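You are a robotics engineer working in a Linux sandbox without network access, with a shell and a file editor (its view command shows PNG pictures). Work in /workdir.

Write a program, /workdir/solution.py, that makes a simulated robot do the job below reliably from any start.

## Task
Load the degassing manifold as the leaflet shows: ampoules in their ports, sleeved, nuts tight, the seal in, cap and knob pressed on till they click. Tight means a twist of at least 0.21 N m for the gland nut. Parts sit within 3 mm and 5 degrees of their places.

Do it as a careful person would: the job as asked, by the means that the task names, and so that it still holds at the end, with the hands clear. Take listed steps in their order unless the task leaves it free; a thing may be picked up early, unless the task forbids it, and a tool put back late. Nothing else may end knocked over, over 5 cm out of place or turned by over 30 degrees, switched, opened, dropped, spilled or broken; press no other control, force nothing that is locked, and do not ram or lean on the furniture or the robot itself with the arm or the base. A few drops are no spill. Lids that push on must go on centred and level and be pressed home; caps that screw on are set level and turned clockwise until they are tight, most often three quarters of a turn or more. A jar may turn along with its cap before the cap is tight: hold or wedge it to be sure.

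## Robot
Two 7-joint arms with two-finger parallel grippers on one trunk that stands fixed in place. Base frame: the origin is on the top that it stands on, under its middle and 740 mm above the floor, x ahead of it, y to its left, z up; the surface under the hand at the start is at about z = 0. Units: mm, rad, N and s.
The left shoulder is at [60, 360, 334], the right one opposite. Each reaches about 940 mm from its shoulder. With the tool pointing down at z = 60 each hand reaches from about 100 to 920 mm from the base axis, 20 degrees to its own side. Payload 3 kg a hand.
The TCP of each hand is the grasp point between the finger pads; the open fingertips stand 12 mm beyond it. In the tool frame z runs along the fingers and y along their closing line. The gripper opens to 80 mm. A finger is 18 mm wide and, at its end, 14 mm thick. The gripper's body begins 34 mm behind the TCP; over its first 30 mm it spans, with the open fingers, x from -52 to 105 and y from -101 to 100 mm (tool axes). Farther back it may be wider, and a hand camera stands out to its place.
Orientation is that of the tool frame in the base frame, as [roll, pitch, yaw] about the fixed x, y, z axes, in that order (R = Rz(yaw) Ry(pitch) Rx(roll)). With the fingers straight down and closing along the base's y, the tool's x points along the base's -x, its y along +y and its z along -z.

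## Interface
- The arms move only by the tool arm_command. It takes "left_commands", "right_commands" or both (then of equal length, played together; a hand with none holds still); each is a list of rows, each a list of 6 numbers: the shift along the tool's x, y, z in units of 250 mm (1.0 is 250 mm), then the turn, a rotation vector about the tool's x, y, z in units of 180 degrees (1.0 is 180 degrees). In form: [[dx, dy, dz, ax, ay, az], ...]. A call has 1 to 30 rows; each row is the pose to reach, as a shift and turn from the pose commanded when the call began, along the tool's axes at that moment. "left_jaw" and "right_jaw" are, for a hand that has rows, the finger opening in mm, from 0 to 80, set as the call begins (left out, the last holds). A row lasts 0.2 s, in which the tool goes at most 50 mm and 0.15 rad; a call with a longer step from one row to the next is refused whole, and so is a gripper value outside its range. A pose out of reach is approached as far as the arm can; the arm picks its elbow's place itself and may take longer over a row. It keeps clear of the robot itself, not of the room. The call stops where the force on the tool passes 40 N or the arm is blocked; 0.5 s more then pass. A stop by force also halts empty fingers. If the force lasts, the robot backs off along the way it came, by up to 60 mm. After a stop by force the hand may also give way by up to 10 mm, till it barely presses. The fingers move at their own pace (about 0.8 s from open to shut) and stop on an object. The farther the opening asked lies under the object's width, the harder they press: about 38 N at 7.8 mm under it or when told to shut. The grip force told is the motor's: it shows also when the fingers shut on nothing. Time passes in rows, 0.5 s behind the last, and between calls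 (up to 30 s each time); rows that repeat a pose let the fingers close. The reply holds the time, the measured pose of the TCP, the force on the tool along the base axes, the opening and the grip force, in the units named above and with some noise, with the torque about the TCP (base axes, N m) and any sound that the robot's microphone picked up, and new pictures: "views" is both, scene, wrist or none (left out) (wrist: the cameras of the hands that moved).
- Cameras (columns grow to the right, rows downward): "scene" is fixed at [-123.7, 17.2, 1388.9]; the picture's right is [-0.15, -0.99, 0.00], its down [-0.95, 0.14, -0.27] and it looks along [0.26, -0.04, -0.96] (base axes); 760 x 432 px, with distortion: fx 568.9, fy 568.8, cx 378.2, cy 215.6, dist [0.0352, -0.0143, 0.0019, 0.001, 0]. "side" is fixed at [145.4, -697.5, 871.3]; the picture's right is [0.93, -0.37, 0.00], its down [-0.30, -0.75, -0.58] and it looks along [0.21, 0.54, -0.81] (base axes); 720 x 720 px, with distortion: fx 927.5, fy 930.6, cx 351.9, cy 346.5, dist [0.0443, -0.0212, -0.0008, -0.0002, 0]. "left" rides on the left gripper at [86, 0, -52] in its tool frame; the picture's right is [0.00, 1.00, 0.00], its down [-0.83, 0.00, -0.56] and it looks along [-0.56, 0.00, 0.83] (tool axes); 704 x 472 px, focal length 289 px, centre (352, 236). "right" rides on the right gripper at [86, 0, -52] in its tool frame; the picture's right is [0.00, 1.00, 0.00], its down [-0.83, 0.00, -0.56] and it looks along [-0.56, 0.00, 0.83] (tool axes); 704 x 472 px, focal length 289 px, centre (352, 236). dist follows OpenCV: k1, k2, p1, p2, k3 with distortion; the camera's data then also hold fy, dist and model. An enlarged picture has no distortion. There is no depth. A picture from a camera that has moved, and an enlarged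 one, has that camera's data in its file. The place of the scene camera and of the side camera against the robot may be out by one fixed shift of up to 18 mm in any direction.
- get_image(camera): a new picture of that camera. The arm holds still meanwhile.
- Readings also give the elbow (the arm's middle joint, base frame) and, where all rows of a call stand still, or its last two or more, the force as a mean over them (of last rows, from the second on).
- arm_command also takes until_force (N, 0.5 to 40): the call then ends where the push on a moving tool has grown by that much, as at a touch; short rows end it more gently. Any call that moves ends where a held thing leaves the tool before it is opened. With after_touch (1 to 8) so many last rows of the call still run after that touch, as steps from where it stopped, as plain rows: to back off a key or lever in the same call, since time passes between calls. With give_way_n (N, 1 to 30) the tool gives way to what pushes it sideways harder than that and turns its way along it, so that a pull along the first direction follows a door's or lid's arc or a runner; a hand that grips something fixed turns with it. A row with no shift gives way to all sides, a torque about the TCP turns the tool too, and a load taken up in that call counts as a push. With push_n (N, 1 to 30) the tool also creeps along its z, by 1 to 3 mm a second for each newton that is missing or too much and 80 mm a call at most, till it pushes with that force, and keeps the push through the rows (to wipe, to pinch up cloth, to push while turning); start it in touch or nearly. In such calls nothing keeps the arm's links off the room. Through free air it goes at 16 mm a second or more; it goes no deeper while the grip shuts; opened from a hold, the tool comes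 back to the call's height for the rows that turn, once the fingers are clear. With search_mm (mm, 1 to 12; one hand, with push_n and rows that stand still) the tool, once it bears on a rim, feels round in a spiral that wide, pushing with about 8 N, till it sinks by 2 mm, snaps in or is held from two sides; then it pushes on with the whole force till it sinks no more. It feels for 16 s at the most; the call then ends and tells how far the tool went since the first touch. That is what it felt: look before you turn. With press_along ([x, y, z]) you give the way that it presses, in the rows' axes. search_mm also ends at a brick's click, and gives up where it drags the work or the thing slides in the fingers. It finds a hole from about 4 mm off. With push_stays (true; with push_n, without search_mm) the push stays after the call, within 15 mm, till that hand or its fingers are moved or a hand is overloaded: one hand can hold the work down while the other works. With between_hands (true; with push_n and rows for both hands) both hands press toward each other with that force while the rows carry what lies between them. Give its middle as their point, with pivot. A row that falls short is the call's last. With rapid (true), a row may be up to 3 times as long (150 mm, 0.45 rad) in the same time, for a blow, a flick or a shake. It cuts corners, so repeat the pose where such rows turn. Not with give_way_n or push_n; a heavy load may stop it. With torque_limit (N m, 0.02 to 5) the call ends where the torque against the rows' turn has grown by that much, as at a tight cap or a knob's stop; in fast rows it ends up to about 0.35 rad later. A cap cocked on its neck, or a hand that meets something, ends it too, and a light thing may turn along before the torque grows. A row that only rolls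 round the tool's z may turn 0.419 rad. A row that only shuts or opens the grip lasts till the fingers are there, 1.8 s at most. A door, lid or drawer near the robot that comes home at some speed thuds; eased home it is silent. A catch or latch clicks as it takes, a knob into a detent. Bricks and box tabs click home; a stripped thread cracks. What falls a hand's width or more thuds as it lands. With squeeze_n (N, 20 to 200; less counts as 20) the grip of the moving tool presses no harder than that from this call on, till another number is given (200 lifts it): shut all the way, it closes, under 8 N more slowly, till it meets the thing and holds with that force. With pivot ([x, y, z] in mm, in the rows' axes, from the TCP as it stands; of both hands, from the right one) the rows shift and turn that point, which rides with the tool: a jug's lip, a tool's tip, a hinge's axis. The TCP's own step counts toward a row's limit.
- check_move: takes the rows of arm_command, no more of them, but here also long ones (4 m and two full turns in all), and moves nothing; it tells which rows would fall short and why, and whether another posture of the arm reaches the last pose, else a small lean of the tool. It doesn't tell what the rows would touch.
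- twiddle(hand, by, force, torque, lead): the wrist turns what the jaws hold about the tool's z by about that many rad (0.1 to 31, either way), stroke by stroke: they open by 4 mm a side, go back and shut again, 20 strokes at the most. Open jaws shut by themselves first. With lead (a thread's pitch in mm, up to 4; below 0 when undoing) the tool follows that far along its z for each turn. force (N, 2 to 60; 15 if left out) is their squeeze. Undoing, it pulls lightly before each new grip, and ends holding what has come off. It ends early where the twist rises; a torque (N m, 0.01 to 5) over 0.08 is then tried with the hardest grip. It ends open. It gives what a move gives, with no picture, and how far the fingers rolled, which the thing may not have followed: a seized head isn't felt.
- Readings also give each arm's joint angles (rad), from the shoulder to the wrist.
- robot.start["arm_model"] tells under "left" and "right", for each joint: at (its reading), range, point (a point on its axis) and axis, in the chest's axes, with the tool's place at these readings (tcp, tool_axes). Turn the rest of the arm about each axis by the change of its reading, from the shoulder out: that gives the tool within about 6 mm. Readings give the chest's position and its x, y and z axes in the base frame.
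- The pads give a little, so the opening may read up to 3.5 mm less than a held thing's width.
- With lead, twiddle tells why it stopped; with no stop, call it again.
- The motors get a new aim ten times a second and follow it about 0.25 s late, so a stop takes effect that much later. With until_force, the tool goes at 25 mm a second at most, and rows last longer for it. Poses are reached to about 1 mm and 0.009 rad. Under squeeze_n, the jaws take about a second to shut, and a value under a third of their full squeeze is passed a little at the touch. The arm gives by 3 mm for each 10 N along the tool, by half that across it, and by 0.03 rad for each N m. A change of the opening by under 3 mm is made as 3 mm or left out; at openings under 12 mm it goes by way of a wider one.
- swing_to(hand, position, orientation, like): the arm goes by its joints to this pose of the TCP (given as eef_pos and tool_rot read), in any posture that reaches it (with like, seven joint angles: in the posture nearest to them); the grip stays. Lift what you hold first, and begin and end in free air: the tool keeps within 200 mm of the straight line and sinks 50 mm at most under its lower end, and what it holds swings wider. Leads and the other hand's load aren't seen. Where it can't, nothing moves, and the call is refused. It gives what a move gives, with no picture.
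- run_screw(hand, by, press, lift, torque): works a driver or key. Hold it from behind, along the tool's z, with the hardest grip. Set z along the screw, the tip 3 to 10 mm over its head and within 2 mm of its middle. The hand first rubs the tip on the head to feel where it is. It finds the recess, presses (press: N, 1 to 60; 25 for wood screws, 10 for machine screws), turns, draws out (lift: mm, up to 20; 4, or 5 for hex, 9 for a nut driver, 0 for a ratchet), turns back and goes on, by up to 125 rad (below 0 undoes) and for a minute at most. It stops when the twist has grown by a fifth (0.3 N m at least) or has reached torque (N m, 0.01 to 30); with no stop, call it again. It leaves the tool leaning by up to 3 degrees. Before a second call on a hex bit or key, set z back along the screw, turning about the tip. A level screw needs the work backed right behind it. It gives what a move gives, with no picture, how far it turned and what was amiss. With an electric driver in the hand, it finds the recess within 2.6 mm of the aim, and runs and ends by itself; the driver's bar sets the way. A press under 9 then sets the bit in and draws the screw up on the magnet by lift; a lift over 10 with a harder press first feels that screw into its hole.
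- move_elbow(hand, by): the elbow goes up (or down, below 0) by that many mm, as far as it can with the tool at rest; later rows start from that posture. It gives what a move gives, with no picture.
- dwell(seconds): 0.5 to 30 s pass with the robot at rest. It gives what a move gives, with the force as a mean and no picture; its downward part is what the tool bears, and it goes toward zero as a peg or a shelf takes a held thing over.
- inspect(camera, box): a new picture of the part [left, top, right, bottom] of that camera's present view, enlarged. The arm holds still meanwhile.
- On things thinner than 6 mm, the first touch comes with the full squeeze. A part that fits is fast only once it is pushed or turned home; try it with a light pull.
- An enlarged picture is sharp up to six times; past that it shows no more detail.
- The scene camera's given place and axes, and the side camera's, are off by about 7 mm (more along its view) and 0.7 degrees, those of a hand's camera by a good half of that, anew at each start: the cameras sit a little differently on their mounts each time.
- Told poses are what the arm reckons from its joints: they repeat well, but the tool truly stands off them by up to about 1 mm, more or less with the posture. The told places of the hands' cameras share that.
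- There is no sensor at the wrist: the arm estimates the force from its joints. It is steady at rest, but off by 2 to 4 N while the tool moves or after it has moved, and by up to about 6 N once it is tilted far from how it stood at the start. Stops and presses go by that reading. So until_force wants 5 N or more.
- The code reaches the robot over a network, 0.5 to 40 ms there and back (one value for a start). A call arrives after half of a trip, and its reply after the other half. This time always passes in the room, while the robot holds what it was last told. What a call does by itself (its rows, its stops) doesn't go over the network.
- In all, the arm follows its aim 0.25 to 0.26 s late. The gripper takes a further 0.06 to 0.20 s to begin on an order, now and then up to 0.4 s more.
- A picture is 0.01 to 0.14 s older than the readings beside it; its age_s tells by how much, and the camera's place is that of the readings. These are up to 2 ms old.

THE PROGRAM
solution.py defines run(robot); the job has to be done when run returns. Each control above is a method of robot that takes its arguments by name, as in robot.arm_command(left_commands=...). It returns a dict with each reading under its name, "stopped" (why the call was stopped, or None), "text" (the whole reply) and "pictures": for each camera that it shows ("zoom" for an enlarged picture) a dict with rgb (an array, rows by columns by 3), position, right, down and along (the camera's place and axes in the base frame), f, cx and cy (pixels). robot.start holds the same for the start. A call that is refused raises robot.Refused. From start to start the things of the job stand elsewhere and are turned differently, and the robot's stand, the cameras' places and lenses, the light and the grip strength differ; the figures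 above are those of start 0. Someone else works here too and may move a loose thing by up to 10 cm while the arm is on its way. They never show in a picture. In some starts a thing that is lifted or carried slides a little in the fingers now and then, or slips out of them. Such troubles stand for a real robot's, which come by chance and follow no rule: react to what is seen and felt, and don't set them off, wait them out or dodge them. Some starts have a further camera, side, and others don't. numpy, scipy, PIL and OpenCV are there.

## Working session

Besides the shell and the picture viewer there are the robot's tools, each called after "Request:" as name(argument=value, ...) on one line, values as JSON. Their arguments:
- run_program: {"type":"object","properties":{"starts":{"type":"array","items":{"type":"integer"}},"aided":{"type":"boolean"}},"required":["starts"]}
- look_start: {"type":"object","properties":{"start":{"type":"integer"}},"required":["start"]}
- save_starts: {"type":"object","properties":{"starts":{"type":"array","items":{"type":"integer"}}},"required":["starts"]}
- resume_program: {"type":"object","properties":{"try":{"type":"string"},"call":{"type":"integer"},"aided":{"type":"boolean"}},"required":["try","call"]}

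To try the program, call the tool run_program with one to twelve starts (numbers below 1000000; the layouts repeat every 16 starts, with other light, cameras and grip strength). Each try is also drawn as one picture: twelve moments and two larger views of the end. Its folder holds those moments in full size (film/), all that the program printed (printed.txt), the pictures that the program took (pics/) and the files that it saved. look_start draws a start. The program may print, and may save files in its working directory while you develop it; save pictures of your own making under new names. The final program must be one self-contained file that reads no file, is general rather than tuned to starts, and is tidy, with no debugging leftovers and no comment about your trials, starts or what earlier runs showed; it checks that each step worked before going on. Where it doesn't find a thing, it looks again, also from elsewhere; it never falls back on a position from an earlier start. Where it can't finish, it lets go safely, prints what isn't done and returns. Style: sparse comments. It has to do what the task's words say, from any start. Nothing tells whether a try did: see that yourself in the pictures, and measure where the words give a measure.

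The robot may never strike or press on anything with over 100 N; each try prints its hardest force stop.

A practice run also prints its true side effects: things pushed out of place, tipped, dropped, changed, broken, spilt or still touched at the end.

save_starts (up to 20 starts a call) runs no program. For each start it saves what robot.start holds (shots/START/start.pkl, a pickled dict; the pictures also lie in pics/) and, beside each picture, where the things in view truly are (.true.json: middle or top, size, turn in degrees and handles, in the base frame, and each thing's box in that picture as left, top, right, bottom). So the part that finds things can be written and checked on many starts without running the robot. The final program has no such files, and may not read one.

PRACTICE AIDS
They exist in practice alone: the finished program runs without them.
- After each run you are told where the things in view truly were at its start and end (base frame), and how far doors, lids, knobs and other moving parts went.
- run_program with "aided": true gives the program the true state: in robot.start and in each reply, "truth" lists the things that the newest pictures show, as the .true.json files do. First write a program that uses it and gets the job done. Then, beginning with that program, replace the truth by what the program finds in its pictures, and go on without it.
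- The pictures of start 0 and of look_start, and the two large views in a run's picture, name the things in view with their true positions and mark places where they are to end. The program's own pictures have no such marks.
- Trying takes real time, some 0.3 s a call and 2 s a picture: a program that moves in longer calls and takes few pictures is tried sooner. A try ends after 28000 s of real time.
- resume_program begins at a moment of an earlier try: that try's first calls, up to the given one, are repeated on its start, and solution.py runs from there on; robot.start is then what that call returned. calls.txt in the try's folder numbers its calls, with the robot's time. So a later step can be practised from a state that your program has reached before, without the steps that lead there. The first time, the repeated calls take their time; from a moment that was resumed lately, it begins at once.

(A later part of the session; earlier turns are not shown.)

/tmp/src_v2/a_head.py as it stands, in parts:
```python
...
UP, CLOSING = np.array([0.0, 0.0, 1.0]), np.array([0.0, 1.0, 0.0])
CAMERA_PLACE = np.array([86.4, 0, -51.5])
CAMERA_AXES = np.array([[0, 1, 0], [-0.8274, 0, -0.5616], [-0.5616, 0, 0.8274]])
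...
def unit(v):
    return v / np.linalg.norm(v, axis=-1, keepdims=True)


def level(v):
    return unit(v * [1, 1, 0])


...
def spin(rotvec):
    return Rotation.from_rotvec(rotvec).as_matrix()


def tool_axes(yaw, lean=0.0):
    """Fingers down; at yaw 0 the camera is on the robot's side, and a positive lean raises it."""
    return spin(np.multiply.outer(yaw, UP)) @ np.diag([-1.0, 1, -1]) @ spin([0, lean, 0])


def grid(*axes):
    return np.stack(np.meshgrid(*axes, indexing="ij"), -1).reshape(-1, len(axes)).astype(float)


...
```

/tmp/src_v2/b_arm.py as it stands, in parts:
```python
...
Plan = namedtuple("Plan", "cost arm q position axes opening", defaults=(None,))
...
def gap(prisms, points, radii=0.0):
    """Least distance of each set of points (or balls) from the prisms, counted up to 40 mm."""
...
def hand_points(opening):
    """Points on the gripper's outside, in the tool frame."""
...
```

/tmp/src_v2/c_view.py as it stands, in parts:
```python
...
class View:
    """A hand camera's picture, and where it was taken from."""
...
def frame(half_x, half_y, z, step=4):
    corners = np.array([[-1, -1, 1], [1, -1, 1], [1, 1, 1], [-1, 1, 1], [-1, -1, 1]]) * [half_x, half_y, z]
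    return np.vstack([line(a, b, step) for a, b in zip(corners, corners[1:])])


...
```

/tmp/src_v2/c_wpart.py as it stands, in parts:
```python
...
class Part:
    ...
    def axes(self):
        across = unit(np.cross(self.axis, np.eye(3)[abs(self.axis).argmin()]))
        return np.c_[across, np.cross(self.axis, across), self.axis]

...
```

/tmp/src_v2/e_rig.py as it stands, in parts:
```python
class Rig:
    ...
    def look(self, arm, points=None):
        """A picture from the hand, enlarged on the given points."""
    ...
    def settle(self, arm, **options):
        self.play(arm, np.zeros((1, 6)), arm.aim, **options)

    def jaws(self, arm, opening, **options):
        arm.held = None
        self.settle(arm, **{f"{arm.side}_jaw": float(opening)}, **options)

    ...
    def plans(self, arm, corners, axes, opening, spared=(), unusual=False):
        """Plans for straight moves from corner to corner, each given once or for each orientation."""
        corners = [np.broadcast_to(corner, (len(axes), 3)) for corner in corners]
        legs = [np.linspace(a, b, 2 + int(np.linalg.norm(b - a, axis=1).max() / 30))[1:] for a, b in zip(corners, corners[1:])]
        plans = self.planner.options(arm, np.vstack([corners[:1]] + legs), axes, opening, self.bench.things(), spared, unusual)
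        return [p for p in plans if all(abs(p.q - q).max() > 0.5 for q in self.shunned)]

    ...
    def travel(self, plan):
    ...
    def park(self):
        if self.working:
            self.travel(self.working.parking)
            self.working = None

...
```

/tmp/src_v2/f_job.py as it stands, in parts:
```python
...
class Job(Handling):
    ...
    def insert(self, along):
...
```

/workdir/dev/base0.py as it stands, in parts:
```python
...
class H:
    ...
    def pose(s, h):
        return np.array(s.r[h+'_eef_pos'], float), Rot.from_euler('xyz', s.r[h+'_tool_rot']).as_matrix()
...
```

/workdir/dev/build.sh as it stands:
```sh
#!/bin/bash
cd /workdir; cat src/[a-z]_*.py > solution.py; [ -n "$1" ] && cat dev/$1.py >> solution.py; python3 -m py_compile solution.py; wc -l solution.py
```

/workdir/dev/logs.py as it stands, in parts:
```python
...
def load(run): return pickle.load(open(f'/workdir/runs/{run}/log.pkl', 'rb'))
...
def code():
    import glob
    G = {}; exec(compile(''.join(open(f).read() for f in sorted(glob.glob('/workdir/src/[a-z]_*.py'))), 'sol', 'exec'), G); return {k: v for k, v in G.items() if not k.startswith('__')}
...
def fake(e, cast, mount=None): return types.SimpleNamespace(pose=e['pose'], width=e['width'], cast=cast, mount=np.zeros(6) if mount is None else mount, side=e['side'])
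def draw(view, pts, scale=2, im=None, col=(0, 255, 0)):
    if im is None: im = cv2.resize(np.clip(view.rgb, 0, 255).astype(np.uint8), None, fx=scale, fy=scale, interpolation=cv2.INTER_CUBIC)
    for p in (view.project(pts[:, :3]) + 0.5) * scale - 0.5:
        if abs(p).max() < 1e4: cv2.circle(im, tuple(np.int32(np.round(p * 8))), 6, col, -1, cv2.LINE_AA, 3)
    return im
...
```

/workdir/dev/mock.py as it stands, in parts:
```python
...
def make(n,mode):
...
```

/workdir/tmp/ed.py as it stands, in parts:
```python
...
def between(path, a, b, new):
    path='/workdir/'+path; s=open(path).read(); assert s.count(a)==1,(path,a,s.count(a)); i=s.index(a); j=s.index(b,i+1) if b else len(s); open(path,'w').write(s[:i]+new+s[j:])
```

```bash
cd /workdir && bash dev/build.sh log; cat tmp/dr4.py | head -60; cat tmp/ko.py | head -40
```

```text
1593 solution.py
import sys,os,time; sys.path.insert(0,'/workdir/dev'); os.chdir('/tmp')
from mock import *
G,m,w=make(10,'n'); g=types.SimpleNamespace(**G); UP=g.UP
job=g.Job(g.Spy(m)); b=job.bench; b.manifold,b.rack,b.leaflet=w.manifold,w.rack,w.leaflet
part=next(p for p in w.loose if abs(p.foot[1]-264)<2 and p.kind=='sleeve'); 
pts=g.hand_points(0); tips=pts[pts[:,2]==12]
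for drop in ((97,),(97,127)):
  b.loose=[p for p in w.loose if all(abs(p.foot[0]-x)>1.2 for x in drop)]
  for lean,tilt in ((0.88,-0.25),(0.85,-0.2),(0.92,-0.22),(0.8,-0.25)):
    for d,L in (((-0.1,-1),0),((-0.1,-1),25),((-0.1,-1),45),((-0.4,-1),45),((0.3,-1),25)):
        along=g.unit(np.r_[d,0.])
        axes=g.spin(np.outer(np.arange(144)*np.pi/72,UP))@g.spin([-tilt,0,0])@g.tool_axes(0.,lean); tip=tips[(tips@axes[0].T)[:,2].argmin()]
        low=part.foot+10*UP-axes@tip+2*along
        print(len(b.loose),lean,tilt,d,L,[job.plans(a,(low+55*UP,low,low+(L+.1)*along),axes,0,[part.prism],True)[:1] for a in job.arms])
import sys; sys.path.insert(0,'/workdir/dev')
from logs import *
g=types.SimpleNamespace(**code()); base=np.array([60,360,0.]); D=[]
for r in pickle.load(open('/workdir/tmp/R1.pkl','rb')):
    if 0<r[3]<29 and "robot's body" in r[7]: D.append((r[5],r[6],1.7,g.level(np.array([129,264,0.])-base)))
for k,p,A,t in pickle.load(open('/workdir/tmp/R2.pkl','rb')):
    if 0<k<29 and "robot's body" in t: D.append((p,A,2.5,g.level(p-base)))
pts=g.hand_points(0); cam=(pts[:,0]>70)
def err(z0,z1,dx,dz,sy,show=False):
    P=pts.copy(); P[cam]=P[cam]*[1,sy,1]+[dx,0,dz]; E=[]
    for p,A,dr,out in D:
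        s=np.arange(50,-50,-.5); Q=(P@A.T+p)[None]+s[:,None,None]*out; hit=((np.hypot(Q[...,0]-60,Q[...,1]-360)<106)&(Q[...,2]>z0)&(Q[...,2]<z1)).any(1)
        E.append(s[hit.argmax()]+dr/2 if hit.any() else -50)
    return np.array(E)
R=sorted((np.minimum(abs(err(*a)),8).mean(),a) for a in [(z0,z1,dx,dz,sy) for z0 in(22,25,28) for z1 in(140,146,152) for dx in(-3,0,3) for dz in(-6,-3,0) for sy in(1,1.4)])
print(R[:5]); print(np.round(err(*R[0][1])).astype(int)); print(np.round(err(24,150,0,-2,1.3)).astype(int))
```

```bash
cd /workdir && cat dev/mock.py; cat dev/logs.py; cat tmp/ed.py; cat tmp/sum.sh
```

```text
"""Kinematic mock with perfect sight. usage: mock.py mode starts...; mode: n plain, t random troubles"""
import sys,os,pickle,copy,time,numpy as np,types
sys.path.insert(0,'/workdir/tmp'); sys.path.insert(0,'/workdir/dev'); from truth import truth
from logs import kind_of,MS
from scipy.spatial.transform import Rotation as Rot
class Refused(Exception): pass
def make(n,mode):
    G={}; exec(compile(open(os.environ.get('SOL','/workdir/solution.py')).read(),'solution.py','exec'),G); g=types.SimpleNamespace(**G); UP=g.UP; rng=np.random.default_rng(n); TT=truth(n%16)
    P=[g.Part(kind_of(t),g.KINDS[kind_of(t)].colour or t['name'].split()[0],np.r_[t['centre'][:2],0.],UP) for t in TT if kind_of(t)]
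    M=np.r_[MS[n%16],0.]; L=next(t for t in TT if 'leaflet' in t['name']); yaw=np.radians(L['yaw']+90)
    world=g.Bench(); world.manifold,world.rack,world.leaflet=M,M+[120,0,0],np.r_[g.placed([-96,0,0],[*L['centre'][:2],yaw])[:2],yaw]; world.loose=P
    def drop(p,around,spread,keep):
        for _ in range(500):
            a=rng.uniform(0,6.28); spot=around*[1,1,0]+rng.uniform(.3,1)*spread*np.array([np.cos(a),np.sin(a),0])
            if g.gap(world.things()+[g.Prism(0,0,99,50),g.Prism(-16,360,99,0,84,98),g.Prism(-16,-360,99,0,84,98)],spot[None]+3*UP)>g.KINDS[p.kind].radius+keep and spot[0]>60: break
        return p.resting(spot)
    class Mock:
        def __init__(s):
            s.Refused=Refused; s.start=pickle.load(open(f'/workdir/shots/{n%16}/start.pkl','rb'))
            s.arms={h:g.Arm(s.start,h) for h in('left','right')}; s.t=0; s.held={}; s.events=[]
        def reply(s,stopped=None,text=''):
            r=dict(stopped=stopped,text=text,time=round(s.t,1))
            for h,a in s.arms.items():
                r[h+'_eef_pos']=a.pose[0].tolist(); r[h+'_tool_rot']=Rot.from_matrix(a.pose[1]).as_euler('xyz').tolist(); r[h+'_joint angles']=a.q.tolist()
                r[h+'_gripper_width']=a.width; r[h+'_ft_force']=[0,0,0]
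            return r
        def dwell(s,seconds): return s.reply()
        def swing_to(s,hand,position,orientation,like):
            a=s.arms[hand]; s.t+=1+1.3*abs(a.q-like).max(); old=a.pose[0]; a.q=np.array(like); a.pose=np.array(position),Rot.from_euler('xyz',orientation).as_matrix()
            if mode=='t' and hand in s.held and s.held[hand].kind!='ampoule' and rng.random()<.08:
                p=s.held.pop(hand); a.width=0; b=rng.uniform(0,6.28); k=rng.random()
                p=g.replace(p,axis=UP if k<.2 or p.kind=='seal' else -UP if k<.45 else np.array([np.cos(b),np.sin(b),0]))
                world.loose.append(drop(p,(old+position)/2,80,3)); s.events.append(('drop',world.loose[-1])); return s.reply('left the tool','left the tool')
            near=[p for p in world.loose if p.kind!='ampoule' and np.linalg.norm(p.middle-position)<80]
            if mode=='t' and near and hand not in s.held and rng.random()<.1:
                world.loose.remove(near[0]); world.loose.append(drop(near[0],near[0].middle,100,10)); s.events.append(('move',world.loose[-1]))
            return s.reply()
        def arm_command(s,**k):
            h='left' if 'left_commands' in k else 'right'; a=s.arms[h]; rows=np.array(k[h+'_commands']); assert len(rows)<=30
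            d=np.diff(np.vstack([np.zeros(6),rows]),axis=0); assert np.linalg.norm(d[:,:3],axis=1).max()*250<=50.01,'step'
            assert np.linalg.norm(d[:,3:],axis=1).max()*np.pi<=(0.419 if not abs(d[:,:5]).any() else 0.15),'turn'
            p,R=a.pose; s.t+=0.5+0.2*len(rows)
            if h+'_jaw' in k:
                old=a.width; a.width=k[h+'_jaw']; assert 0<=a.width<=80
                if h in s.held:
                    t=s.held.pop(h).moved(p,R); (world.fitted if t.middle[2]>40 else world.loose).append(t if t.middle[2]>40 else t.resting(t.middle*[1,1,0]))
                if a.width==0:
                    for t in world.loose+world.fitted:
                        m=(t.middle-p)@R
                        if (abs(m)<[11,old/2,19]).all() and (t in world.loose or t.kind=='nut'):
                            (world.loose if t in world.loose else world.fitted).remove(t); t=t.moved(-p).moved(0,R.T); s.held[h]=t.moved(-t.middle*[0,1,0]); a.width=t.width(np.array([0,1,0])); break
            for r in rows:
                pose=p+R@r[:3]*250,R@Rot.from_rotvec(r[3:]*np.pi).as_matrix()
                q,ok=a.solve(pose[0][None],pose[1][None],a.q[None],8)
                if not ok[0] or a.freedom(q[0])<0: return s.reply(None,'out of reach')
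                if a.width==80 and pose[0][2]<40 and abs(pose[0][2]-a.pose[0][2])<.1:
                    world.loose=[t.moved(pose[0]-a.pose[0]) if np.linalg.norm(t.middle[:2]-a.pose[0][:2])<32 else t for t in world.loose]
                a.q=q[0]; a.pose=pose
            if 'torque_limit' in k: return s.reply('torque')
            return s.reply(None,'snap' if k.get('until_force',0) in(22,32) else '')
        def get_image(s,camera): return dict(pictures={camera:dict(s.start['pictures'][camera],rgb=np.full((4,4,3),90,np.uint8)+np.arange(4,dtype=np.uint8)[:,None]*np.arange(4,dtype=np.uint8)[:,None,None])},text='',stopped=None)
        def inspect(s,camera,box): r=s.get_image(camera); r['pictures']={'zoom':r['pictures'][camera]}; return r
    B=g.Bench
    def ff(b,v): b.manifold,b.rack,b.leaflet=world.manifold,world.rack,world.leaflet; return True
    def sees(v,p): return np.linalg.norm((p.middle-v.position)[:2])<max(v.position[2],130)*(1.5 if v.position[2]>380 else .9)
    def fp(b,v,hiding,thorough=False):
        known=[p for p in b.loose if sees(v,p)]; b.loose=[p for p in b.loose if p not in known]
        for p in world.loose:
            if sees(v,p) and (p.upright or thorough or any(np.linalg.norm(p.middle-k.middle)<10 for k in known)) and all(np.linalg.norm(p.middle-k.middle)>12 for k in b.loose): b.loose.append(g.replace(p))
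    def rec(b,v,guesses,span):
        for p in world.loose:
            if np.linalg.norm(p.middle-guesses[0].middle)<span+8 and p.kind in [x.kind for x in guesses]:
                b.loose=[k for k in b.loose if np.linalg.norm(k.middle-p.middle)>17]+[g.replace(p)]; return b.loose[-1]
    B.find_fixtures=ff; B.refine_fixtures=lambda *a:None; B.fit_mount=lambda *a:np.zeros(6); B.find_parts=fp; B.recognise=rec; B.find_place=lambda b,v,along,h:b.place(along)
    G['seen_in_hand']=lambda v,h:h; G['match']=lambda v,p,*a:(p[0],1)
    return G,Mock(),world
if __name__=='__main__':
  for n in map(int,sys.argv[2:]):
    os.makedirs(f'/tmp/mock/{n}',exist_ok=True); os.chdir(f'/tmp/mock/{n}')
    G,m,w=make(n,sys.argv[1]); t=time.time(); G['run'](m)
    o=open('out.txt').read(); print(n,len(w.fitted)==15,'sim',round(m.t),'cpu',round(time.time()-t),'mishaps',o.count('MISHAP'),'gazes',o.count('gaze'),'free',o.count(' free '),'sweep',o.count(' sweep '),'events',len(m.events),flush=True)
import pickle, numpy as np, cv2
def load(run): return pickle.load(open(f'/workdir/runs/{run}/log.pkl', 'rb'))
def mont(ims, out, cols, width=None):
    ims = [np.asarray(i).astype(np.uint8) for i in ims]
    ims = [np.dstack([i] * 3) if i.ndim == 2 else i for i in ims]
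    if width: ims = [cv2.resize(i, (width, int(round(i.shape[0] * width / i.shape[1]))), interpolation=cv2.INTER_AREA if width < i.shape[1] else cv2.INTER_CUBIC) for i in ims]
    h, w = max(i.shape[0] for i in ims), max(i.shape[1] for i in ims); rows = -(-len(ims) // cols)
    M = np.zeros((rows * (h + 2), cols * (w + 2), 3), np.uint8)
    for k, i in enumerate(ims): y, x = k // cols * (h + 2), k % cols * (w + 2); M[y:y + i.shape[0], x:x + i.shape[1]] = i
    cv2.imwrite(out, M[..., ::-1])
RUNS = [f'015_start{s}' for s in (0, 3, 8, 12)] + [f'019_start{s}' for s in (17, 18, 20, 21, 22, 23, 25, 26, 28, 29, 30, 31)]
import runpy, types, sys
sys.path.insert(0, '/workdir/tmp')
np.set_printoptions(precision=2, suppress=True, linewidth=200)
def code():
    import glob
    G = {}; exec(compile(''.join(open(f).read() for f in sorted(glob.glob('/workdir/src/[a-z]_*.py'))), 'sol', 'exec'), G); return {k: v for k, v in G.items() if not k.startswith('__')}
MS = {0:(286,-50),1:(286,150),2:(236,150),3:(336,0),4:(336,0),8:(336,0),11:(336,0),13:(336,0),5:(336,150),6:(336,-100),7:(336,-200),14:(336,-200),9:(286,250),10:(236,200),12:(336,200),15:(336,100)}
def true_m(run): return np.r_[MS[int(run.split('start')[1]) % 16], 0.0]
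def fake(e, cast, mount=None): return types.SimpleNamespace(pose=e['pose'], width=e['width'], cast=cast, mount=np.zeros(6) if mount is None else mount, side=e['side'])
def draw(view, pts, scale=2, im=None, col=(0, 255, 0)):
    if im is None: im = cv2.resize(np.clip(view.rgb, 0, 255).astype(np.uint8), None, fx=scale, fy=scale, interpolation=cv2.INTER_CUBIC)
    for p in (view.project(pts[:, :3]) + 0.5) * scale - 0.5:
        if abs(p).max() < 1e4: cv2.circle(im, tuple(np.int32(np.round(p * 8))), 6, col, -1, cv2.LINE_AA, 3)
    return im
NAMES = {'ampoule': 'ampoule', 'seal sleeve': 'sleeve', 'gland nut': 'nut', 'port seal': 'seal', 'port cap': 'cap', 'vent knob': 'knob'}
def kind_of(t): return next((v for k, v in NAMES.items() if t['name'].endswith(k)), None)
def fitted(L, i, G):
    """Parts on the manifold at log entry i, from the steps done."""
    steps = list(dict.fromkeys(e['step'] for e in L[:i + 1] if e['step']))[:-1]; M = L[i]['manifold']
    return [G['Part'](k, c or G['KINDS'][k].colour, G['placed']([0, a, 46.5 if k == 'nut' else G['KINDS'][k].seat], M), G['UP']) for k, a, c in steps]
def sub(path, a, b):
    path='/workdir/'+path; s=open(path).read(); assert s.count(a)==1,(path,a,s.count(a)); open(path,'w').write(s.replace(a,b))
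def between(path, a, b, new):
    path='/workdir/'+path; s=open(path).read(); assert s.count(a)==1,(path,a,s.count(a)); i=s.index(a); j=s.index(b,i+1) if b else len(s); open(path,'w').write(s[:i]+new+s[j:])
#!/bin/bash
for d in runs/$1_start*; do echo "== $d $(tail -1 $d/out.txt | cut -c1-100) loads=$(grep -c '== load.* 0 cpu' $d/out.txt) $(grep '== load' $d/out.txt | tail -1 | grep -o 'cpu.*')"; grep -E "MISHAP|thumb|blocked|force|left the| sweep |rack|thud|heard" $d/out.txt | grep -v "snap" | cut -c1-${2:-150}; cat $d/printed.txt | head -3; done
```

```bash
cd /workdir && cat > tmp/b2.py <<'E'
job.park()
b.loose=[]
def go(arm,pos,axes):
    pl=job.plans(arm,[np.array(pos,float)],axes[None],arm.width,(),True) or job.plans(arm,[np.array(pos,float)],axes[None],arm.width,(),False)
    job.working=arm; job.travel(pl[0]); job.settle(arm)
A=tool_axes(np.pi/2,0.0)
# left camera: looks toward -y, tilted
A=tool_axes(-np.pi/2,-0.98)
print('cam dir',CAMERA_AXES[2]@A.T)
eye=np.array([380,170,400.])
go(left,eye-A@CAMERA_PLACE,A)
job.planner.arms[0].parking=Plan(0,left,left.q,left.pose[0],left.pose[1])
R=[]
for yaw in (0,np.pi/2,-np.pi/2):
    go(right,[380,-170 if yaw==0 else -120,350],tool_axes(yaw,0.))
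    job.jaws(right,80)
    job.settle(left)
    pts=hand_points(80)@right.pose[1].T+right.pose[0]
    job.look(left,np.vstack([pts,pts+[0,0,30]])); R.append(right.pose)
pickle.dump(R,open('R.pkl','wb'))
E
python3 - <<'E'
import sys; sys.path.insert(0,'/workdir/dev')
from logs import *
g=types.SimpleNamespace(**code())
for y in (np.pi/2,-np.pi/2):
  for l in (-.98,.98): A=g.tool_axes(y,l); print(y,l,g.CAMERA_AXES[2]@A.T,A[:,2])
E
python3 dev/resume.py 024_start42 144 tmp/b2.py; ls runs | tail -5
```

```text
1.5707963267948966 -0.98 [0.   1.   0.01] [ 0.    0.83 -0.56]
1.5707963267948966 0.98 [-0.   -0.37 -0.93] [-0.   -0.83 -0.56]
-1.5707963267948966 -0.98 [ 0.   -1.    0.01] [ 0.   -0.83 -0.56]
-1.5707963267948966 0.98 [-0.    0.37 -0.93] [-0.    0.83 -0.56]
029_start42
030_start42
031_start42
032_start42
033_start42
```

Request:
resume_program(try="024_start42", call=144)

```text
start 42: the program ran to its end; ended at 227 s after 18 calls; force stops 0; side effects: none; picture: runs/034_start42/film.png
truly, at the start (base frame, mm): green banded ampoule middle [356.0, 179.0, 32.0], turned -90.0 degrees; seal sleeve middle [97.0, 222.0, 6.0], turned 103.0 degrees; red banded ampoule middle [356.0, 263.0, 32.0], turned -90.0 degrees; seal sleeve middle [357.0, 529.0, 6.0], turned 45.0 degrees; yellow banded ampoule middle [356.0, 137.0, 32.0], turned -90.0 degrees; seal sleeve middle [410.0, 415.0, 6.0], turned -24.0 degrees; blue banded ampoule middle [356.0, 221.0, 32.0], turned -90.0 degrees; seal sleeve middle [129.0, 264.0, 6.0], turned -39.0 degrees; port seal middle [153.0, 465.0, 6.0], turned -37.0 degrees; gland nut middle [33.0, -153.0, 12.0], turned -130.0 degrees; gland nut middle [346.0, -84.0, 12.0], turned -67.0 degrees; gland nut middle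 [186.0, -193.0, 12.0], turned -111.0 degrees; gland nut middle [233.0, -100.0, 12.0], turned 61.0 degrees; port cap middle [419.0, 561.0, 10.0], turned -22.0 degrees; vent knob middle [127.0, 139.0, 9.0], turned -38.0 degrees; manifold leaflet middle [517.0, 115.0, 133.0], turned -94.0 degrees
truly, at the end (base frame, mm): green banded ampoule middle [356.0, 179.0, 32.0], turned -90.0 degrees; seal sleeve middle [337.0, 21.0, 6.0], turned 13.0 degrees; red banded ampoule middle [356.0, 263.0, 32.0], turned -90.0 degrees; seal sleeve middle [357.0, 529.0, 6.0], turned 45.0 degrees; yellow banded ampoule middle [356.0, 137.0, 32.0], turned -90.0 degrees; seal sleeve middle [410.0, 415.0, 6.0], turned -24.0 degrees; blue banded ampoule middle [356.0, 221.0, 32.0], turned -90.0 degrees; seal sleeve middle [129.0, 264.0, 6.0], turned -39.0 degrees; port seal middle [135.0, -120.0, 6.0], turned -112.0 degrees; gland nut middle [456.0, 640.0, 12.0], turned 34.0 degrees; gland nut middle [346.0, -84.0, 12.0], turned -67.0 degrees; gland nut middle [186.0, -193.0, 12.0], turned -111.0 degrees; gland nut middle [233.0, -100.0, 12.0], turned 61.0 degrees; port cap middle [419.0, 561.0, 10.0], turned -22.0 degrees; vent knob middle [127.0, 139.0, 9.0], turned -38.0 degrees; manifold leaflet middle [517.0, 115.0, 133.0], turned -94.0 degrees
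cam dir [ 0.   -1.    0.01]
```

```bash
cd /workdir && cat > tmp/hs.py <<'E'
import sys; sys.path.insert(0,'/workdir/dev')
from logs import *
g=types.SimpleNamespace(**code()); L=load('034_start42'); R=pickle.load(open('/workdir/runs/034_start42/R.pkl','rb')); ims=[]
for e,(p,A) in zip(L,R):
    pic=dict(e['pic'],rgb=cv2.imdecode(e['pic']['rgb'],1)); v=g.View(pic,fake(e,e['cast'],e['mount']))
    ims.append(draw(v,g.hand_points(80)@A.T+p,2)); print(v.position,p,v.f)
for i,im in enumerate(ims): cv2.imwrite(f'/workdir/tmp/hs{i}.png',im[...,::-1])
E
python3 tmp/hs.py
```

```text
[377.01 179.47 399.44] [ 379.7 -170.   350.4] 848.0
[377.01 179.47 399.44] [ 379.8 -120.   350.3] 898.2
[377.01 179.47 399.44] [ 380.3 -119.5  350.5] 897.1
```

View /workdir/tmp/hs0.png

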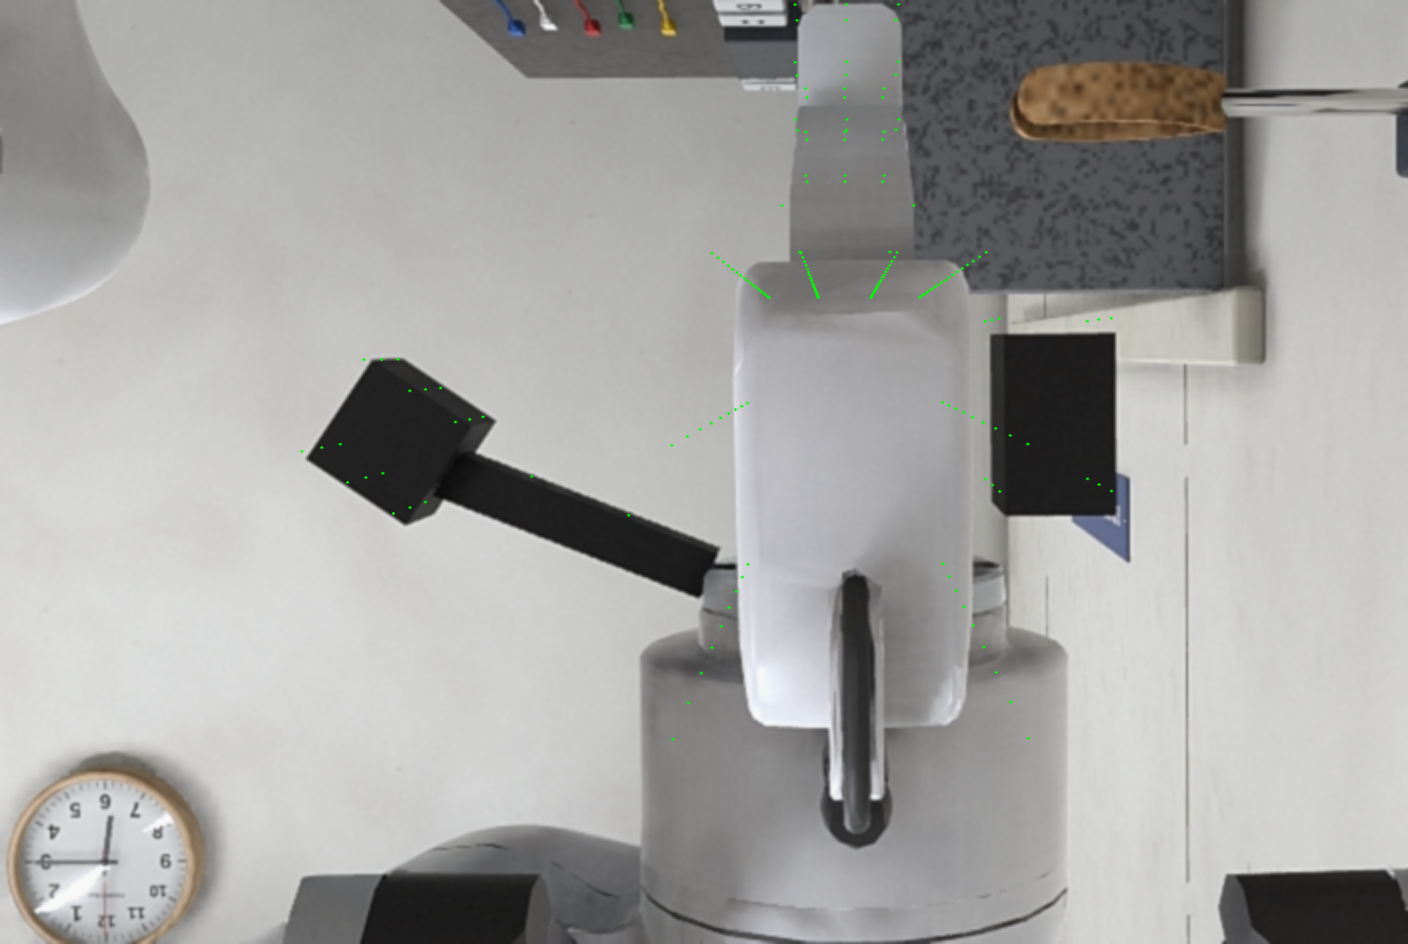

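View /workdir/tmp/hs1.png

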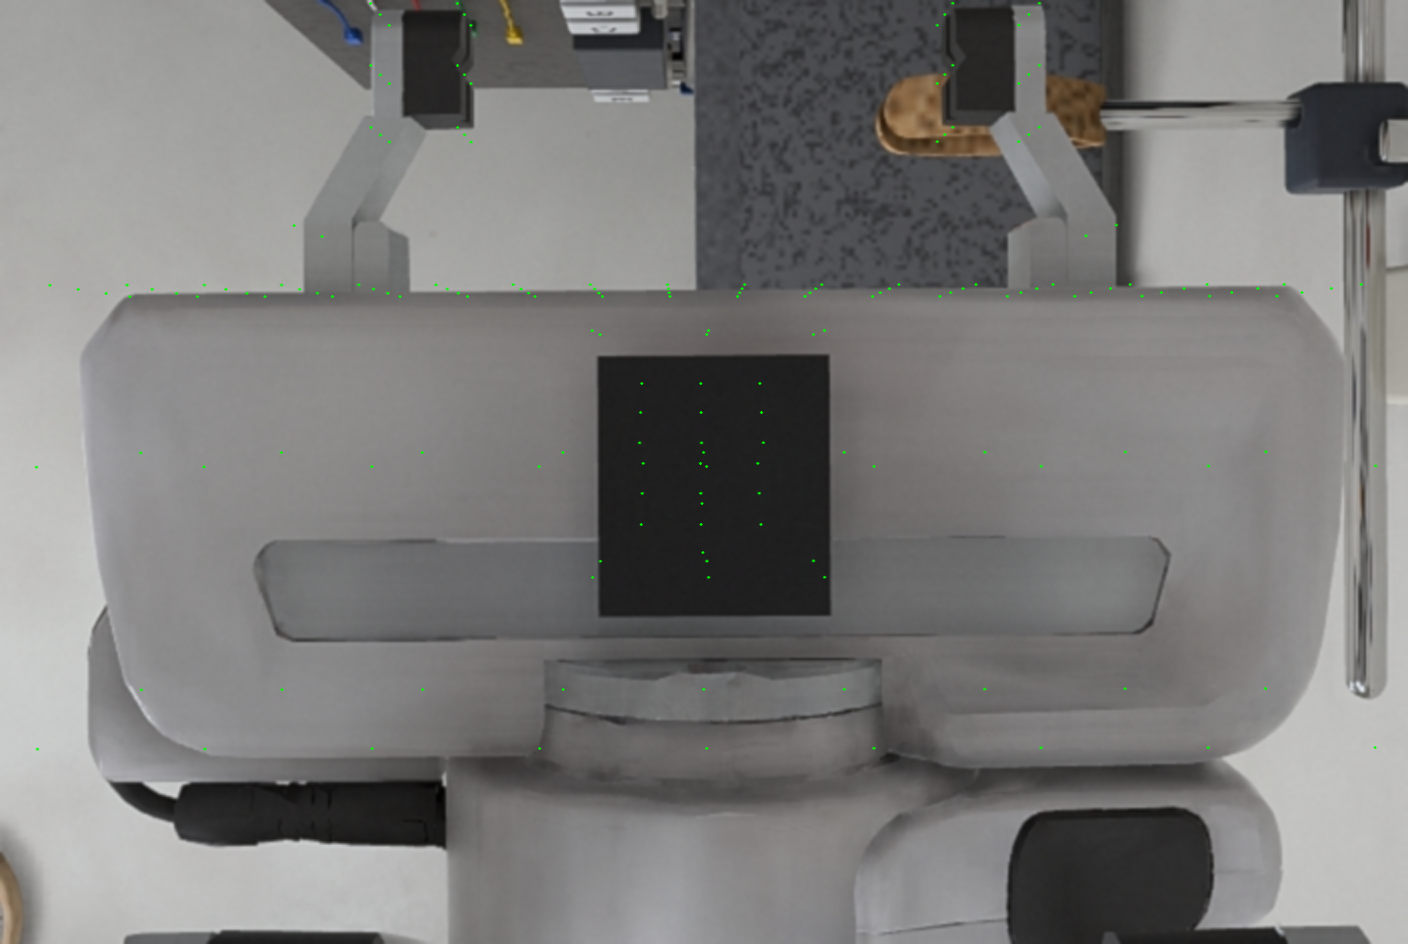

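```bash
cd /workdir && cat > tmp/dr5.py <<'E'
import sys,os,time; sys.path.insert(0,'/workdir/dev'); os.chdir('/tmp')
from mock import *
G,m,w=make(10,'n'); g=types.SimpleNamespace(**G); UP=g.UP; grid=g.grid; spin=g.spin
def hp(opening):
    half=opening/2; ys=np.linspace(-96,96,9)
    return np.vstack([grid([-18,-6,6,18],np.linspace(-94,94,17),[-34]),grid([-18,0,18],[-101,101],[-45,-70]),
      *[np.c_[s*(27-abs(ys)/11),ys,np.full(9,z)] for s in(-1,1) for z in(-62,-103)],
      grid([-52,-30],[-16,0,16],[-44,-79]),grid([-11,0,11],[-13,0,13],[-11,11])@spin([0,-.6,0]).T+[90,0,-68],[[45,0,-82],[65,0,-74]],
      grid([-9,0,9],[-half-14,-half,half,half+14],[12,2,-8]),grid([-11,11],[-half-26,half+26],[-24])])
things=[p for p in w.things()]; part=next(p for p in w.loose if abs(p.foot[1]-264)<2 and p.kind=='sleeve'); print(part.foot)
def keep(P):
    r=np.hypot(P[...,0]-60,P[...,1]-360); z=P[...,2]
    return np.maximum.reduce([r-106,25-z,z-148]).min(-1)
for drop in ((),(97,),(97,127)):
  others=[b for b in things if b!=part.prism and all(abs(b.x-x)>1.2 or b.radius<9 for x in drop)]
  R=[]
  for lean in (.85,.9,.95,1.0):
    for tilt in (-.2,-.1,0,.1):
      for opening,off in ((36,0),(60,14),(80,20),(80,26)):
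        for short in (4,6,8):
          yaws=np.radians(np.arange(250,345,2.5)); axes=spin(np.outer(yaws,UP))@spin([-tilt,0,0])@g.tool_axes(0.,lean); pts=hp(opening)
          z=1.2-(pts@axes[0].T)[:,2].min()
          ty=g.level(axes[:,:,1]); ty=ty*np.sign(ty[:,:1])
          pos=part.foot*[1,1,0]+z*UP-short*g.unit(np.cross(ty,UP)*np.sign((np.cross(ty,UP)*axes[:,:,2]).sum(1,keepdims=True)))-off*ty
          P=pts@axes.transpose(0,2,1)+pos[:,None]; a,b=keep(P),g.gap(others,P)
          i=np.minimum(a,b).argmax(); corner=(grid([-9],[-10,10],[12])@axes[0].T)[:,2]+z
          R.append((round(min(a[i],b[i]),1),lean,tilt,opening,off,short,round(np.degrees(yaws[i])),round(z,1),corner.round(1).tolist(),round(a[i],1),round(b[i],1)))
  print(drop)
  for lim in (4,6,8):
    for r in sorted([r for r in R if max(r[8])<lim and r[5]<=6],reverse=True)[:4]: print('  ',lim,*r)
E
python3 tmp/dr5.py
```

```text
[129. 264.   0.]
()
   4 1.3 0.9 0 80 26 4 322 15.7 [1.2, 1.2] 4.2 1.3
   4 0.8 0.95 0 80 26 4 322 17.9 [3.6, 3.6] 4.5 0.8
   4 0.5 0.85 0 80 26 4 322 15.9 [1.2, 1.2] 0.5 1.9
   4 0.3 0.85 0 80 26 6 322 15.9 [1.2, 1.2] 2.3 0.3
   6 1.3 0.9 0 80 26 4 322 15.7 [1.2, 1.2] 4.2 1.3
   6 0.8 0.95 0 80 26 4 322 17.9 [3.6, 3.6] 4.5 0.8
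   6 0.5 0.85 0 80 26 4 322 15.9 [1.2, 1.2] 0.5 1.9
   6 0.3 0.85 0 80 26 6 322 15.9 [1.2, 1.2] 2.3 0.3
   8 4.3 0.95 -0.1 80 26 6 305 20.8 [5.6, 7.6] 4.3 4.4
   8 4.0 0.9 -0.1 80 26 6 305 21.0 [5.6, 7.6] 4.0 5.9
   8 3.0 0.95 -0.1 80 26 4 302 20.8 [5.6, 7.6] 3.0 4.1
   8 2.8 0.95 -0.1 80 20 4 295 20.8 [5.6, 7.6] 3.1 2.8
(97,)
   4 1.3 0.9 0 80 26 4 322 15.7 [1.2, 1.2] 4.2 1.3
   4 0.8 0.95 0 80 26 4 322 17.9 [3.6, 3.6] 4.5 0.8
   4 0.5 0.85 0 80 26 4 322 15.9 [1.2, 1.2] 0.5 1.9
   4 0.3 0.85 0 80 26 6 322 15.9 [1.2, 1.2] 2.3 0.3
   6 1.3 0.9 0 80 26 4 322 15.7 [1.2, 1.2] 4.2 1.3
   6 0.8 0.95 0 80 26 4 322 17.9 [3.6, 3.6] 4.5 0.8
   6 0.5 0.85 0 80 26 4 322 15.9 [1.2, 1.2] 0.5 1.9
   6 0.3 0.85 0 80 26 6 322 15.9 [1.2, 1.2] 2.3 0.3
   8 4.3 0.95 -0.1 80 26 6 305 20.8 [5.6, 7.6] 4.3 4.4
   8 4.0 0.9 -0.1 80 26 6 305 21.0 [5.6, 7.6] 4.0 6.9
   8 3.0 0.95 -0.1 80 26 4 302 20.8 [5.6, 7.6] 3.0 4.1
   8 3.0 0.95 -0.1 80 20 4 305 20.8 [5.6, 7.6] 3.3 3.0
(97, 127)
   4 1.3 0.9 0 80 26 4 322 15.7 [1.2, 1.2] 4.2 1.3
   4 0.8 0.95 0 80 26 4 322 17.9 [3.6, 3.6] 4.5 0.8
   4 0.5 0.85 0 80 26 4 322 15.9 [1.2, 1.2] 0.5 1.9
   4 0.3 0.85 0 80 26 6 322 15.9 [1.2, 1.2] 2.3 0.3
   6 1.3 0.9 0 80 26 4 322 15.7 [1.2, 1.2] 4.2 1.3
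   6 0.8 0.95 0 80 26 4 322 17.9 [3.6, 3.6] 4.5 0.8
   6 0.5 0.85 0 80 26 4 322 15.9 [1.2, 1.2] 0.5 1.9
   6 0.3 0.85 0 80 26 6 322 15.9 [1.2, 1.2] 2.3 0.3
   8 4.3 0.95 -0.1 80 26 6 305 20.8 [5.6, 7.6] 4.3 4.4
   8 4.0 0.9 -0.1 80 26 6 305 21.0 [5.6, 7.6] 4.0 6.9
   8 3.0 0.95 -0.1 80 26 4 302 20.8 [5.6, 7.6] 3.0 4.1
   8 3.0 0.95 -0.1 80 20 4 305 20.8 [5.6, 7.6] 3.3 3.0
```

```bash
cd /workdir && python3 - <<'E'
import sys; sys.path.insert(0,'tmp'); from ed import *
between('src/b_arm.py','def hand_points','def balls','''def hand_points(opening):
    """Points on the gripper's outside, in the tool frame."""
    half, flanks = opening / 2, grid([-1, 1], np.linspace(-96, 96, 9), [-62, -103])
    flanks[:, 0] *= 27 - abs(flanks[:, 1]) / 11
    return np.vstack([
        flanks,
        grid([-18, -6, 6, 18], np.linspace(-94, 94, 17), [-34]),
        grid([-18, 0, 18], [-101, 101], [-45, -70]),
        grid([-52, -30], [-16, 0, 16], [-44, -79]),
        grid([-11, 0, 11], [-13, 0, 13], [-11, 11]) @ spin([0, -0.6, 0]).T + [91, 0, -67],
        [[45, 0, -82], [65, 0, -74]],
        grid([-9, 0, 9], [-half - 14, -half, half, half + 14], [12, 2, -8]),
        grid([-11, 11], [-half - 26, half + 26], [-24]),
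    ])


''')
E
cat > tmp/b2.py <<'E'
part=next(p for p in b.loose if p.kind=='sleeve' and abs(p.foot[1]-264)<6); print(part,b.manifold)
def cand(yaw,lean,off,short):
    A=tool_axes(np.radians(yaw),lean); z=1.5-(hand_points(80)@A.T)[:,2].min(); t=level(A[:,1]); t=t*np.sign(t[0])
    return part.foot*[1,1,0]+z*UP-short*level(A[:,2])-off*t,A
p,A=cand(322,.9,26,4)
pl=job.plans(right,[p+90*UP],A[None],80,(),True) or job.plans(right,[p+120*UP],A[None],80,(),True); print(pl[:1])
job.travel(pl[0]); job.jaws(right,80)
P0,A0=right.aim
for c in [(322,.9,26,4),(330,.9,26,4),(314,.9,26,4),(306,.9,26,4),(322,.95,26,4),(314,.95,26,4),(306,.95,26,4),(322,.9,28,2),(322,.85,26,4),(335,.85,28,2),(340,.9,28,2),(350,.9,28,2)]:
    p,A=cand(*c); rows=[np.r_[(p+h*UP-P0)@A0/250,Rotation.from_matrix(A0.T@A).as_rotvec()/np.pi].tolist() for h in np.arange(60,-1,-5)]
    r=robot.check_move(right_commands=rows); print(c,np.round(p),r['text'].replace('\n',' ')[:230])
E
python3 dev/resume.py 024_start42 144 tmp/b2.py
```

```text
(no output)
```

Request:
resume_program(try="024_start42", call=144)

```text
start 42: the program ran to its end; ended at 211 s after 15 calls; force stops 0; side effects: none; picture: runs/035_start42/film.png
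truly, at the start (base frame, mm): green banded ampoule middle [356.0, 179.0, 32.0], turned -90.0 degrees; seal sleeve middle [97.0, 222.0, 6.0], turned 103.0 degrees; red banded ampoule middle [356.0, 263.0, 32.0], turned -90.0 degrees; seal sleeve middle [357.0, 529.0, 6.0], turned 45.0 degrees; yellow banded ampoule middle [356.0, 137.0, 32.0], turned -90.0 degrees; seal sleeve middle [410.0, 415.0, 6.0], turned -24.0 degrees; blue banded ampoule middle [356.0, 221.0, 32.0], turned -90.0 degrees; seal sleeve middle [129.0, 264.0, 6.0], turned -39.0 degrees; port seal middle [153.0, 465.0, 6.0], turned -37.0 degrees; gland nut middle [33.0, -153.0, 12.0], turned -130.0 degrees; gland nut middle [346.0, -84.0, 12.0], turned -67.0 degrees; gland nut middle [186.0, -193.0, 12.0], turned -111.0 degrees; gland nut middle [233.0, -100.0, 12.0], turned 61.0 degrees; port cap middle [419.0, 561.0, 10.0], turned -22.0 degrees; vent knob middle [127.0, 139.0, 9.0], turned -38.0 degrees; manifold leaflet middle [517.0, 115.0, 133.0], turned -94.0 degrees
truly, at the end (base frame, mm): green banded ampoule middle [356.0, 179.0, 32.0], turned -90.0 degrees; seal sleeve middle [337.0, 21.0, 6.0], turned 13.0 degrees; red banded ampoule middle [356.0, 263.0, 32.0], turned -90.0 degrees; seal sleeve middle [357.0, 529.0, 6.0], turned 45.0 degrees; yellow banded ampoule middle [356.0, 137.0, 32.0], turned -90.0 degrees; seal sleeve middle [410.0, 415.0, 6.0], turned -24.0 degrees; blue banded ampoule middle [356.0, 221.0, 32.0], turned -90.0 degrees; seal sleeve middle [129.0, 264.0, 6.0], turned -39.0 degrees; port seal middle [135.0, -120.0, 6.0], turned -112.0 degrees; gland nut middle [456.0, 640.0, 12.0], turned 34.0 degrees; gland nut middle [346.0, -84.0, 12.0], turned -67.0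 degrees; gland nut middle [186.0, -193.0, 12.0], turned -111.0 degrees; port cap middle [419.0, 561.0, 10.0], turned -22.0 degrees; vent knob middle [127.0, 139.0, 9.0], turned -38.0 degrees; degassing manifold block middle [236.0, 200.0, 33.0], turned -90.0 degrees; manifold leaflet middle [517.0, 115.0, 133.0], turned -94.0 degrees
<white sleeve [130.6 265.9   0. ] [0. 0. 1.]> [235.82 199.84   0.  ]
[<right cost 2.7 at [118. 243. 136.] z [-0.62  0.48 -0.62] y [0.62 0.79 0.  ] open 80>]
(322, 0.9, 26, 4) [118. 243.  16.] every row is in reach
(330, 0.9, 26, 4) [121. 241.  16.] right hand would fall short: row 1, 2, 3, 4, 5, 6, 7, 8, 9, 10, 11, 12, 13 (row 1: the arm would meet the robot's body; short by 53.0 mm and 0.122 rad; another posture of the arm reaches the last pose)
(314, 0.9, 26, 4) [115. 245.  16.] every row is in reach
(306, 0.9, 26, 4) [112. 247.  16.] right hand would fall short: row 8, 9, 10, 11, 12, 13 (row 8: the arm would meet the robot's body; short by 3.0 mm and 0.0 rad; no clear posture reaches the last pose from here; it does with the tool turned by [0.087, 0.209, 0.14]
(322, 0.95, 26, 4) [118. 243.  18.] every row is in reach
(314, 0.95, 26, 4) [115. 245.  18.] every row is in reach
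(306, 0.95, 26, 4) [112. 247.  18.] every row is in reach
(322, 0.9, 28, 2) [115. 243.  16.] right hand would fall short: row 1, 2, 3, 4, 5, 6, 7, 8, 9, 10, 11, 12, 13 (row 1: the arm would meet the robot's body; short by 45.0 mm and 0.0 rad; another posture of the arm reaches the last pose)
(322, 0.85, 26, 4) [118. 243.  16.] right hand would fall short: row 8, 9, 10, 11, 12, 13 (row 8: the arm would meet the robot's body; short by 4.0 mm and 0.0 rad; no clear posture reaches the last pose from here; it does with the tool turned by [0.017, 0.227, 0.14]
(335, 0.85, 28, 2) [121. 240.  16.] right hand would fall short: row 1, 2, 3, 4, 5, 6, 7, 8, 9, 10, 11, 12, 13 (row 1: the arm would meet the robot's body; short by 56.0 mm and 0.227 rad; another posture of the arm reaches the last pose)
(340, 0.9, 28, 2) [123. 239.  16.] right hand would fall short: row 1, 2, 3, 4, 5, 6, 7, 8, 9, 10, 11, 12, 13 (row 1: the arm would meet the robot's body; short by 58.0 mm and 0.297 rad; another posture of the arm reaches the last pose)
(350, 0.9, 28, 2) [128. 238.  16.] right hand would fall short: row 1, 2, 3, 4, 5, 6, 7, 8, 9, 10, 11, 12, 13 (row 1: the arm would meet the robot's body; short by 59.0 mm and 0.471 rad; another posture of the arm reaches the last pose)
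```

```bash
cd /workdir && cat > tmp/ko2.py <<'E'
import sys; sys.path.insert(0,'/workdir/dev')
from logs import *
g=types.SimpleNamespace(**code()); base=np.array([60,360,0.]); D=[]
for r in pickle.load(open('/workdir/tmp/R1.pkl','rb')):
    if 0<r[3]<29 and "robot's body" in r[7]: D.append((r[5],r[6],1.7,g.level(np.array([129,264,0.])-base),0))
for k,p,A,t in pickle.load(open('/workdir/tmp/R2.pkl','rb')):
    if 0<k<29 and "robot's body" in t: D.append((p,A,2.5,g.level(p-base),0))
def cand(yaw,lean,off,short):
    A=g.tool_axes(np.radians(yaw),lean); z=1.5-(g.hand_points(80)@A.T)[:,2].min(); t=g.level(A[:,1]); t=t*np.sign(t[0])
    return np.array([130.6,265.9,0])+z*g.UP-short*g.level(A[:,2])-off*t,A
for c in [(322,.9,26,4),(322,.9,28,2),(330,.9,26,4),(322,.95,26,4),(314,.9,26,4)]:
    p,A=cand(*c); D.append((p+60*g.UP,A,0,g.level(p-base),80))
for c in [(314,.9,26,4),(306,.9,26,4),(306,.95,26,4),(322,.85,26,4)]:
    p,A=cand(*c); D.append((p,A,0,g.level(p-base),80))
for p,A,dr,out,op in D:
    pts=g.hand_points(op); Q=pts@A.T+p+dr/2*out; r=np.hypot(Q[:,0]-60,Q[:,1]-360); r[(Q[:,2]<25)|(Q[:,2]>148)]=999; i=r.argmin()
    print(round(r[i],1),'dir',round(np.degrees(np.arctan2(Q[i,1]-360,Q[i,0]-60))),'z',round(Q[i,2]),np.round(pts[i]).astype(int),op,end=' | ')
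E
python3 tmp/ko2.py | sed 's/ | /\n/g' | sort -k3 -n | column -c 200 | head -70
```

```text
bash: column: command not found
```

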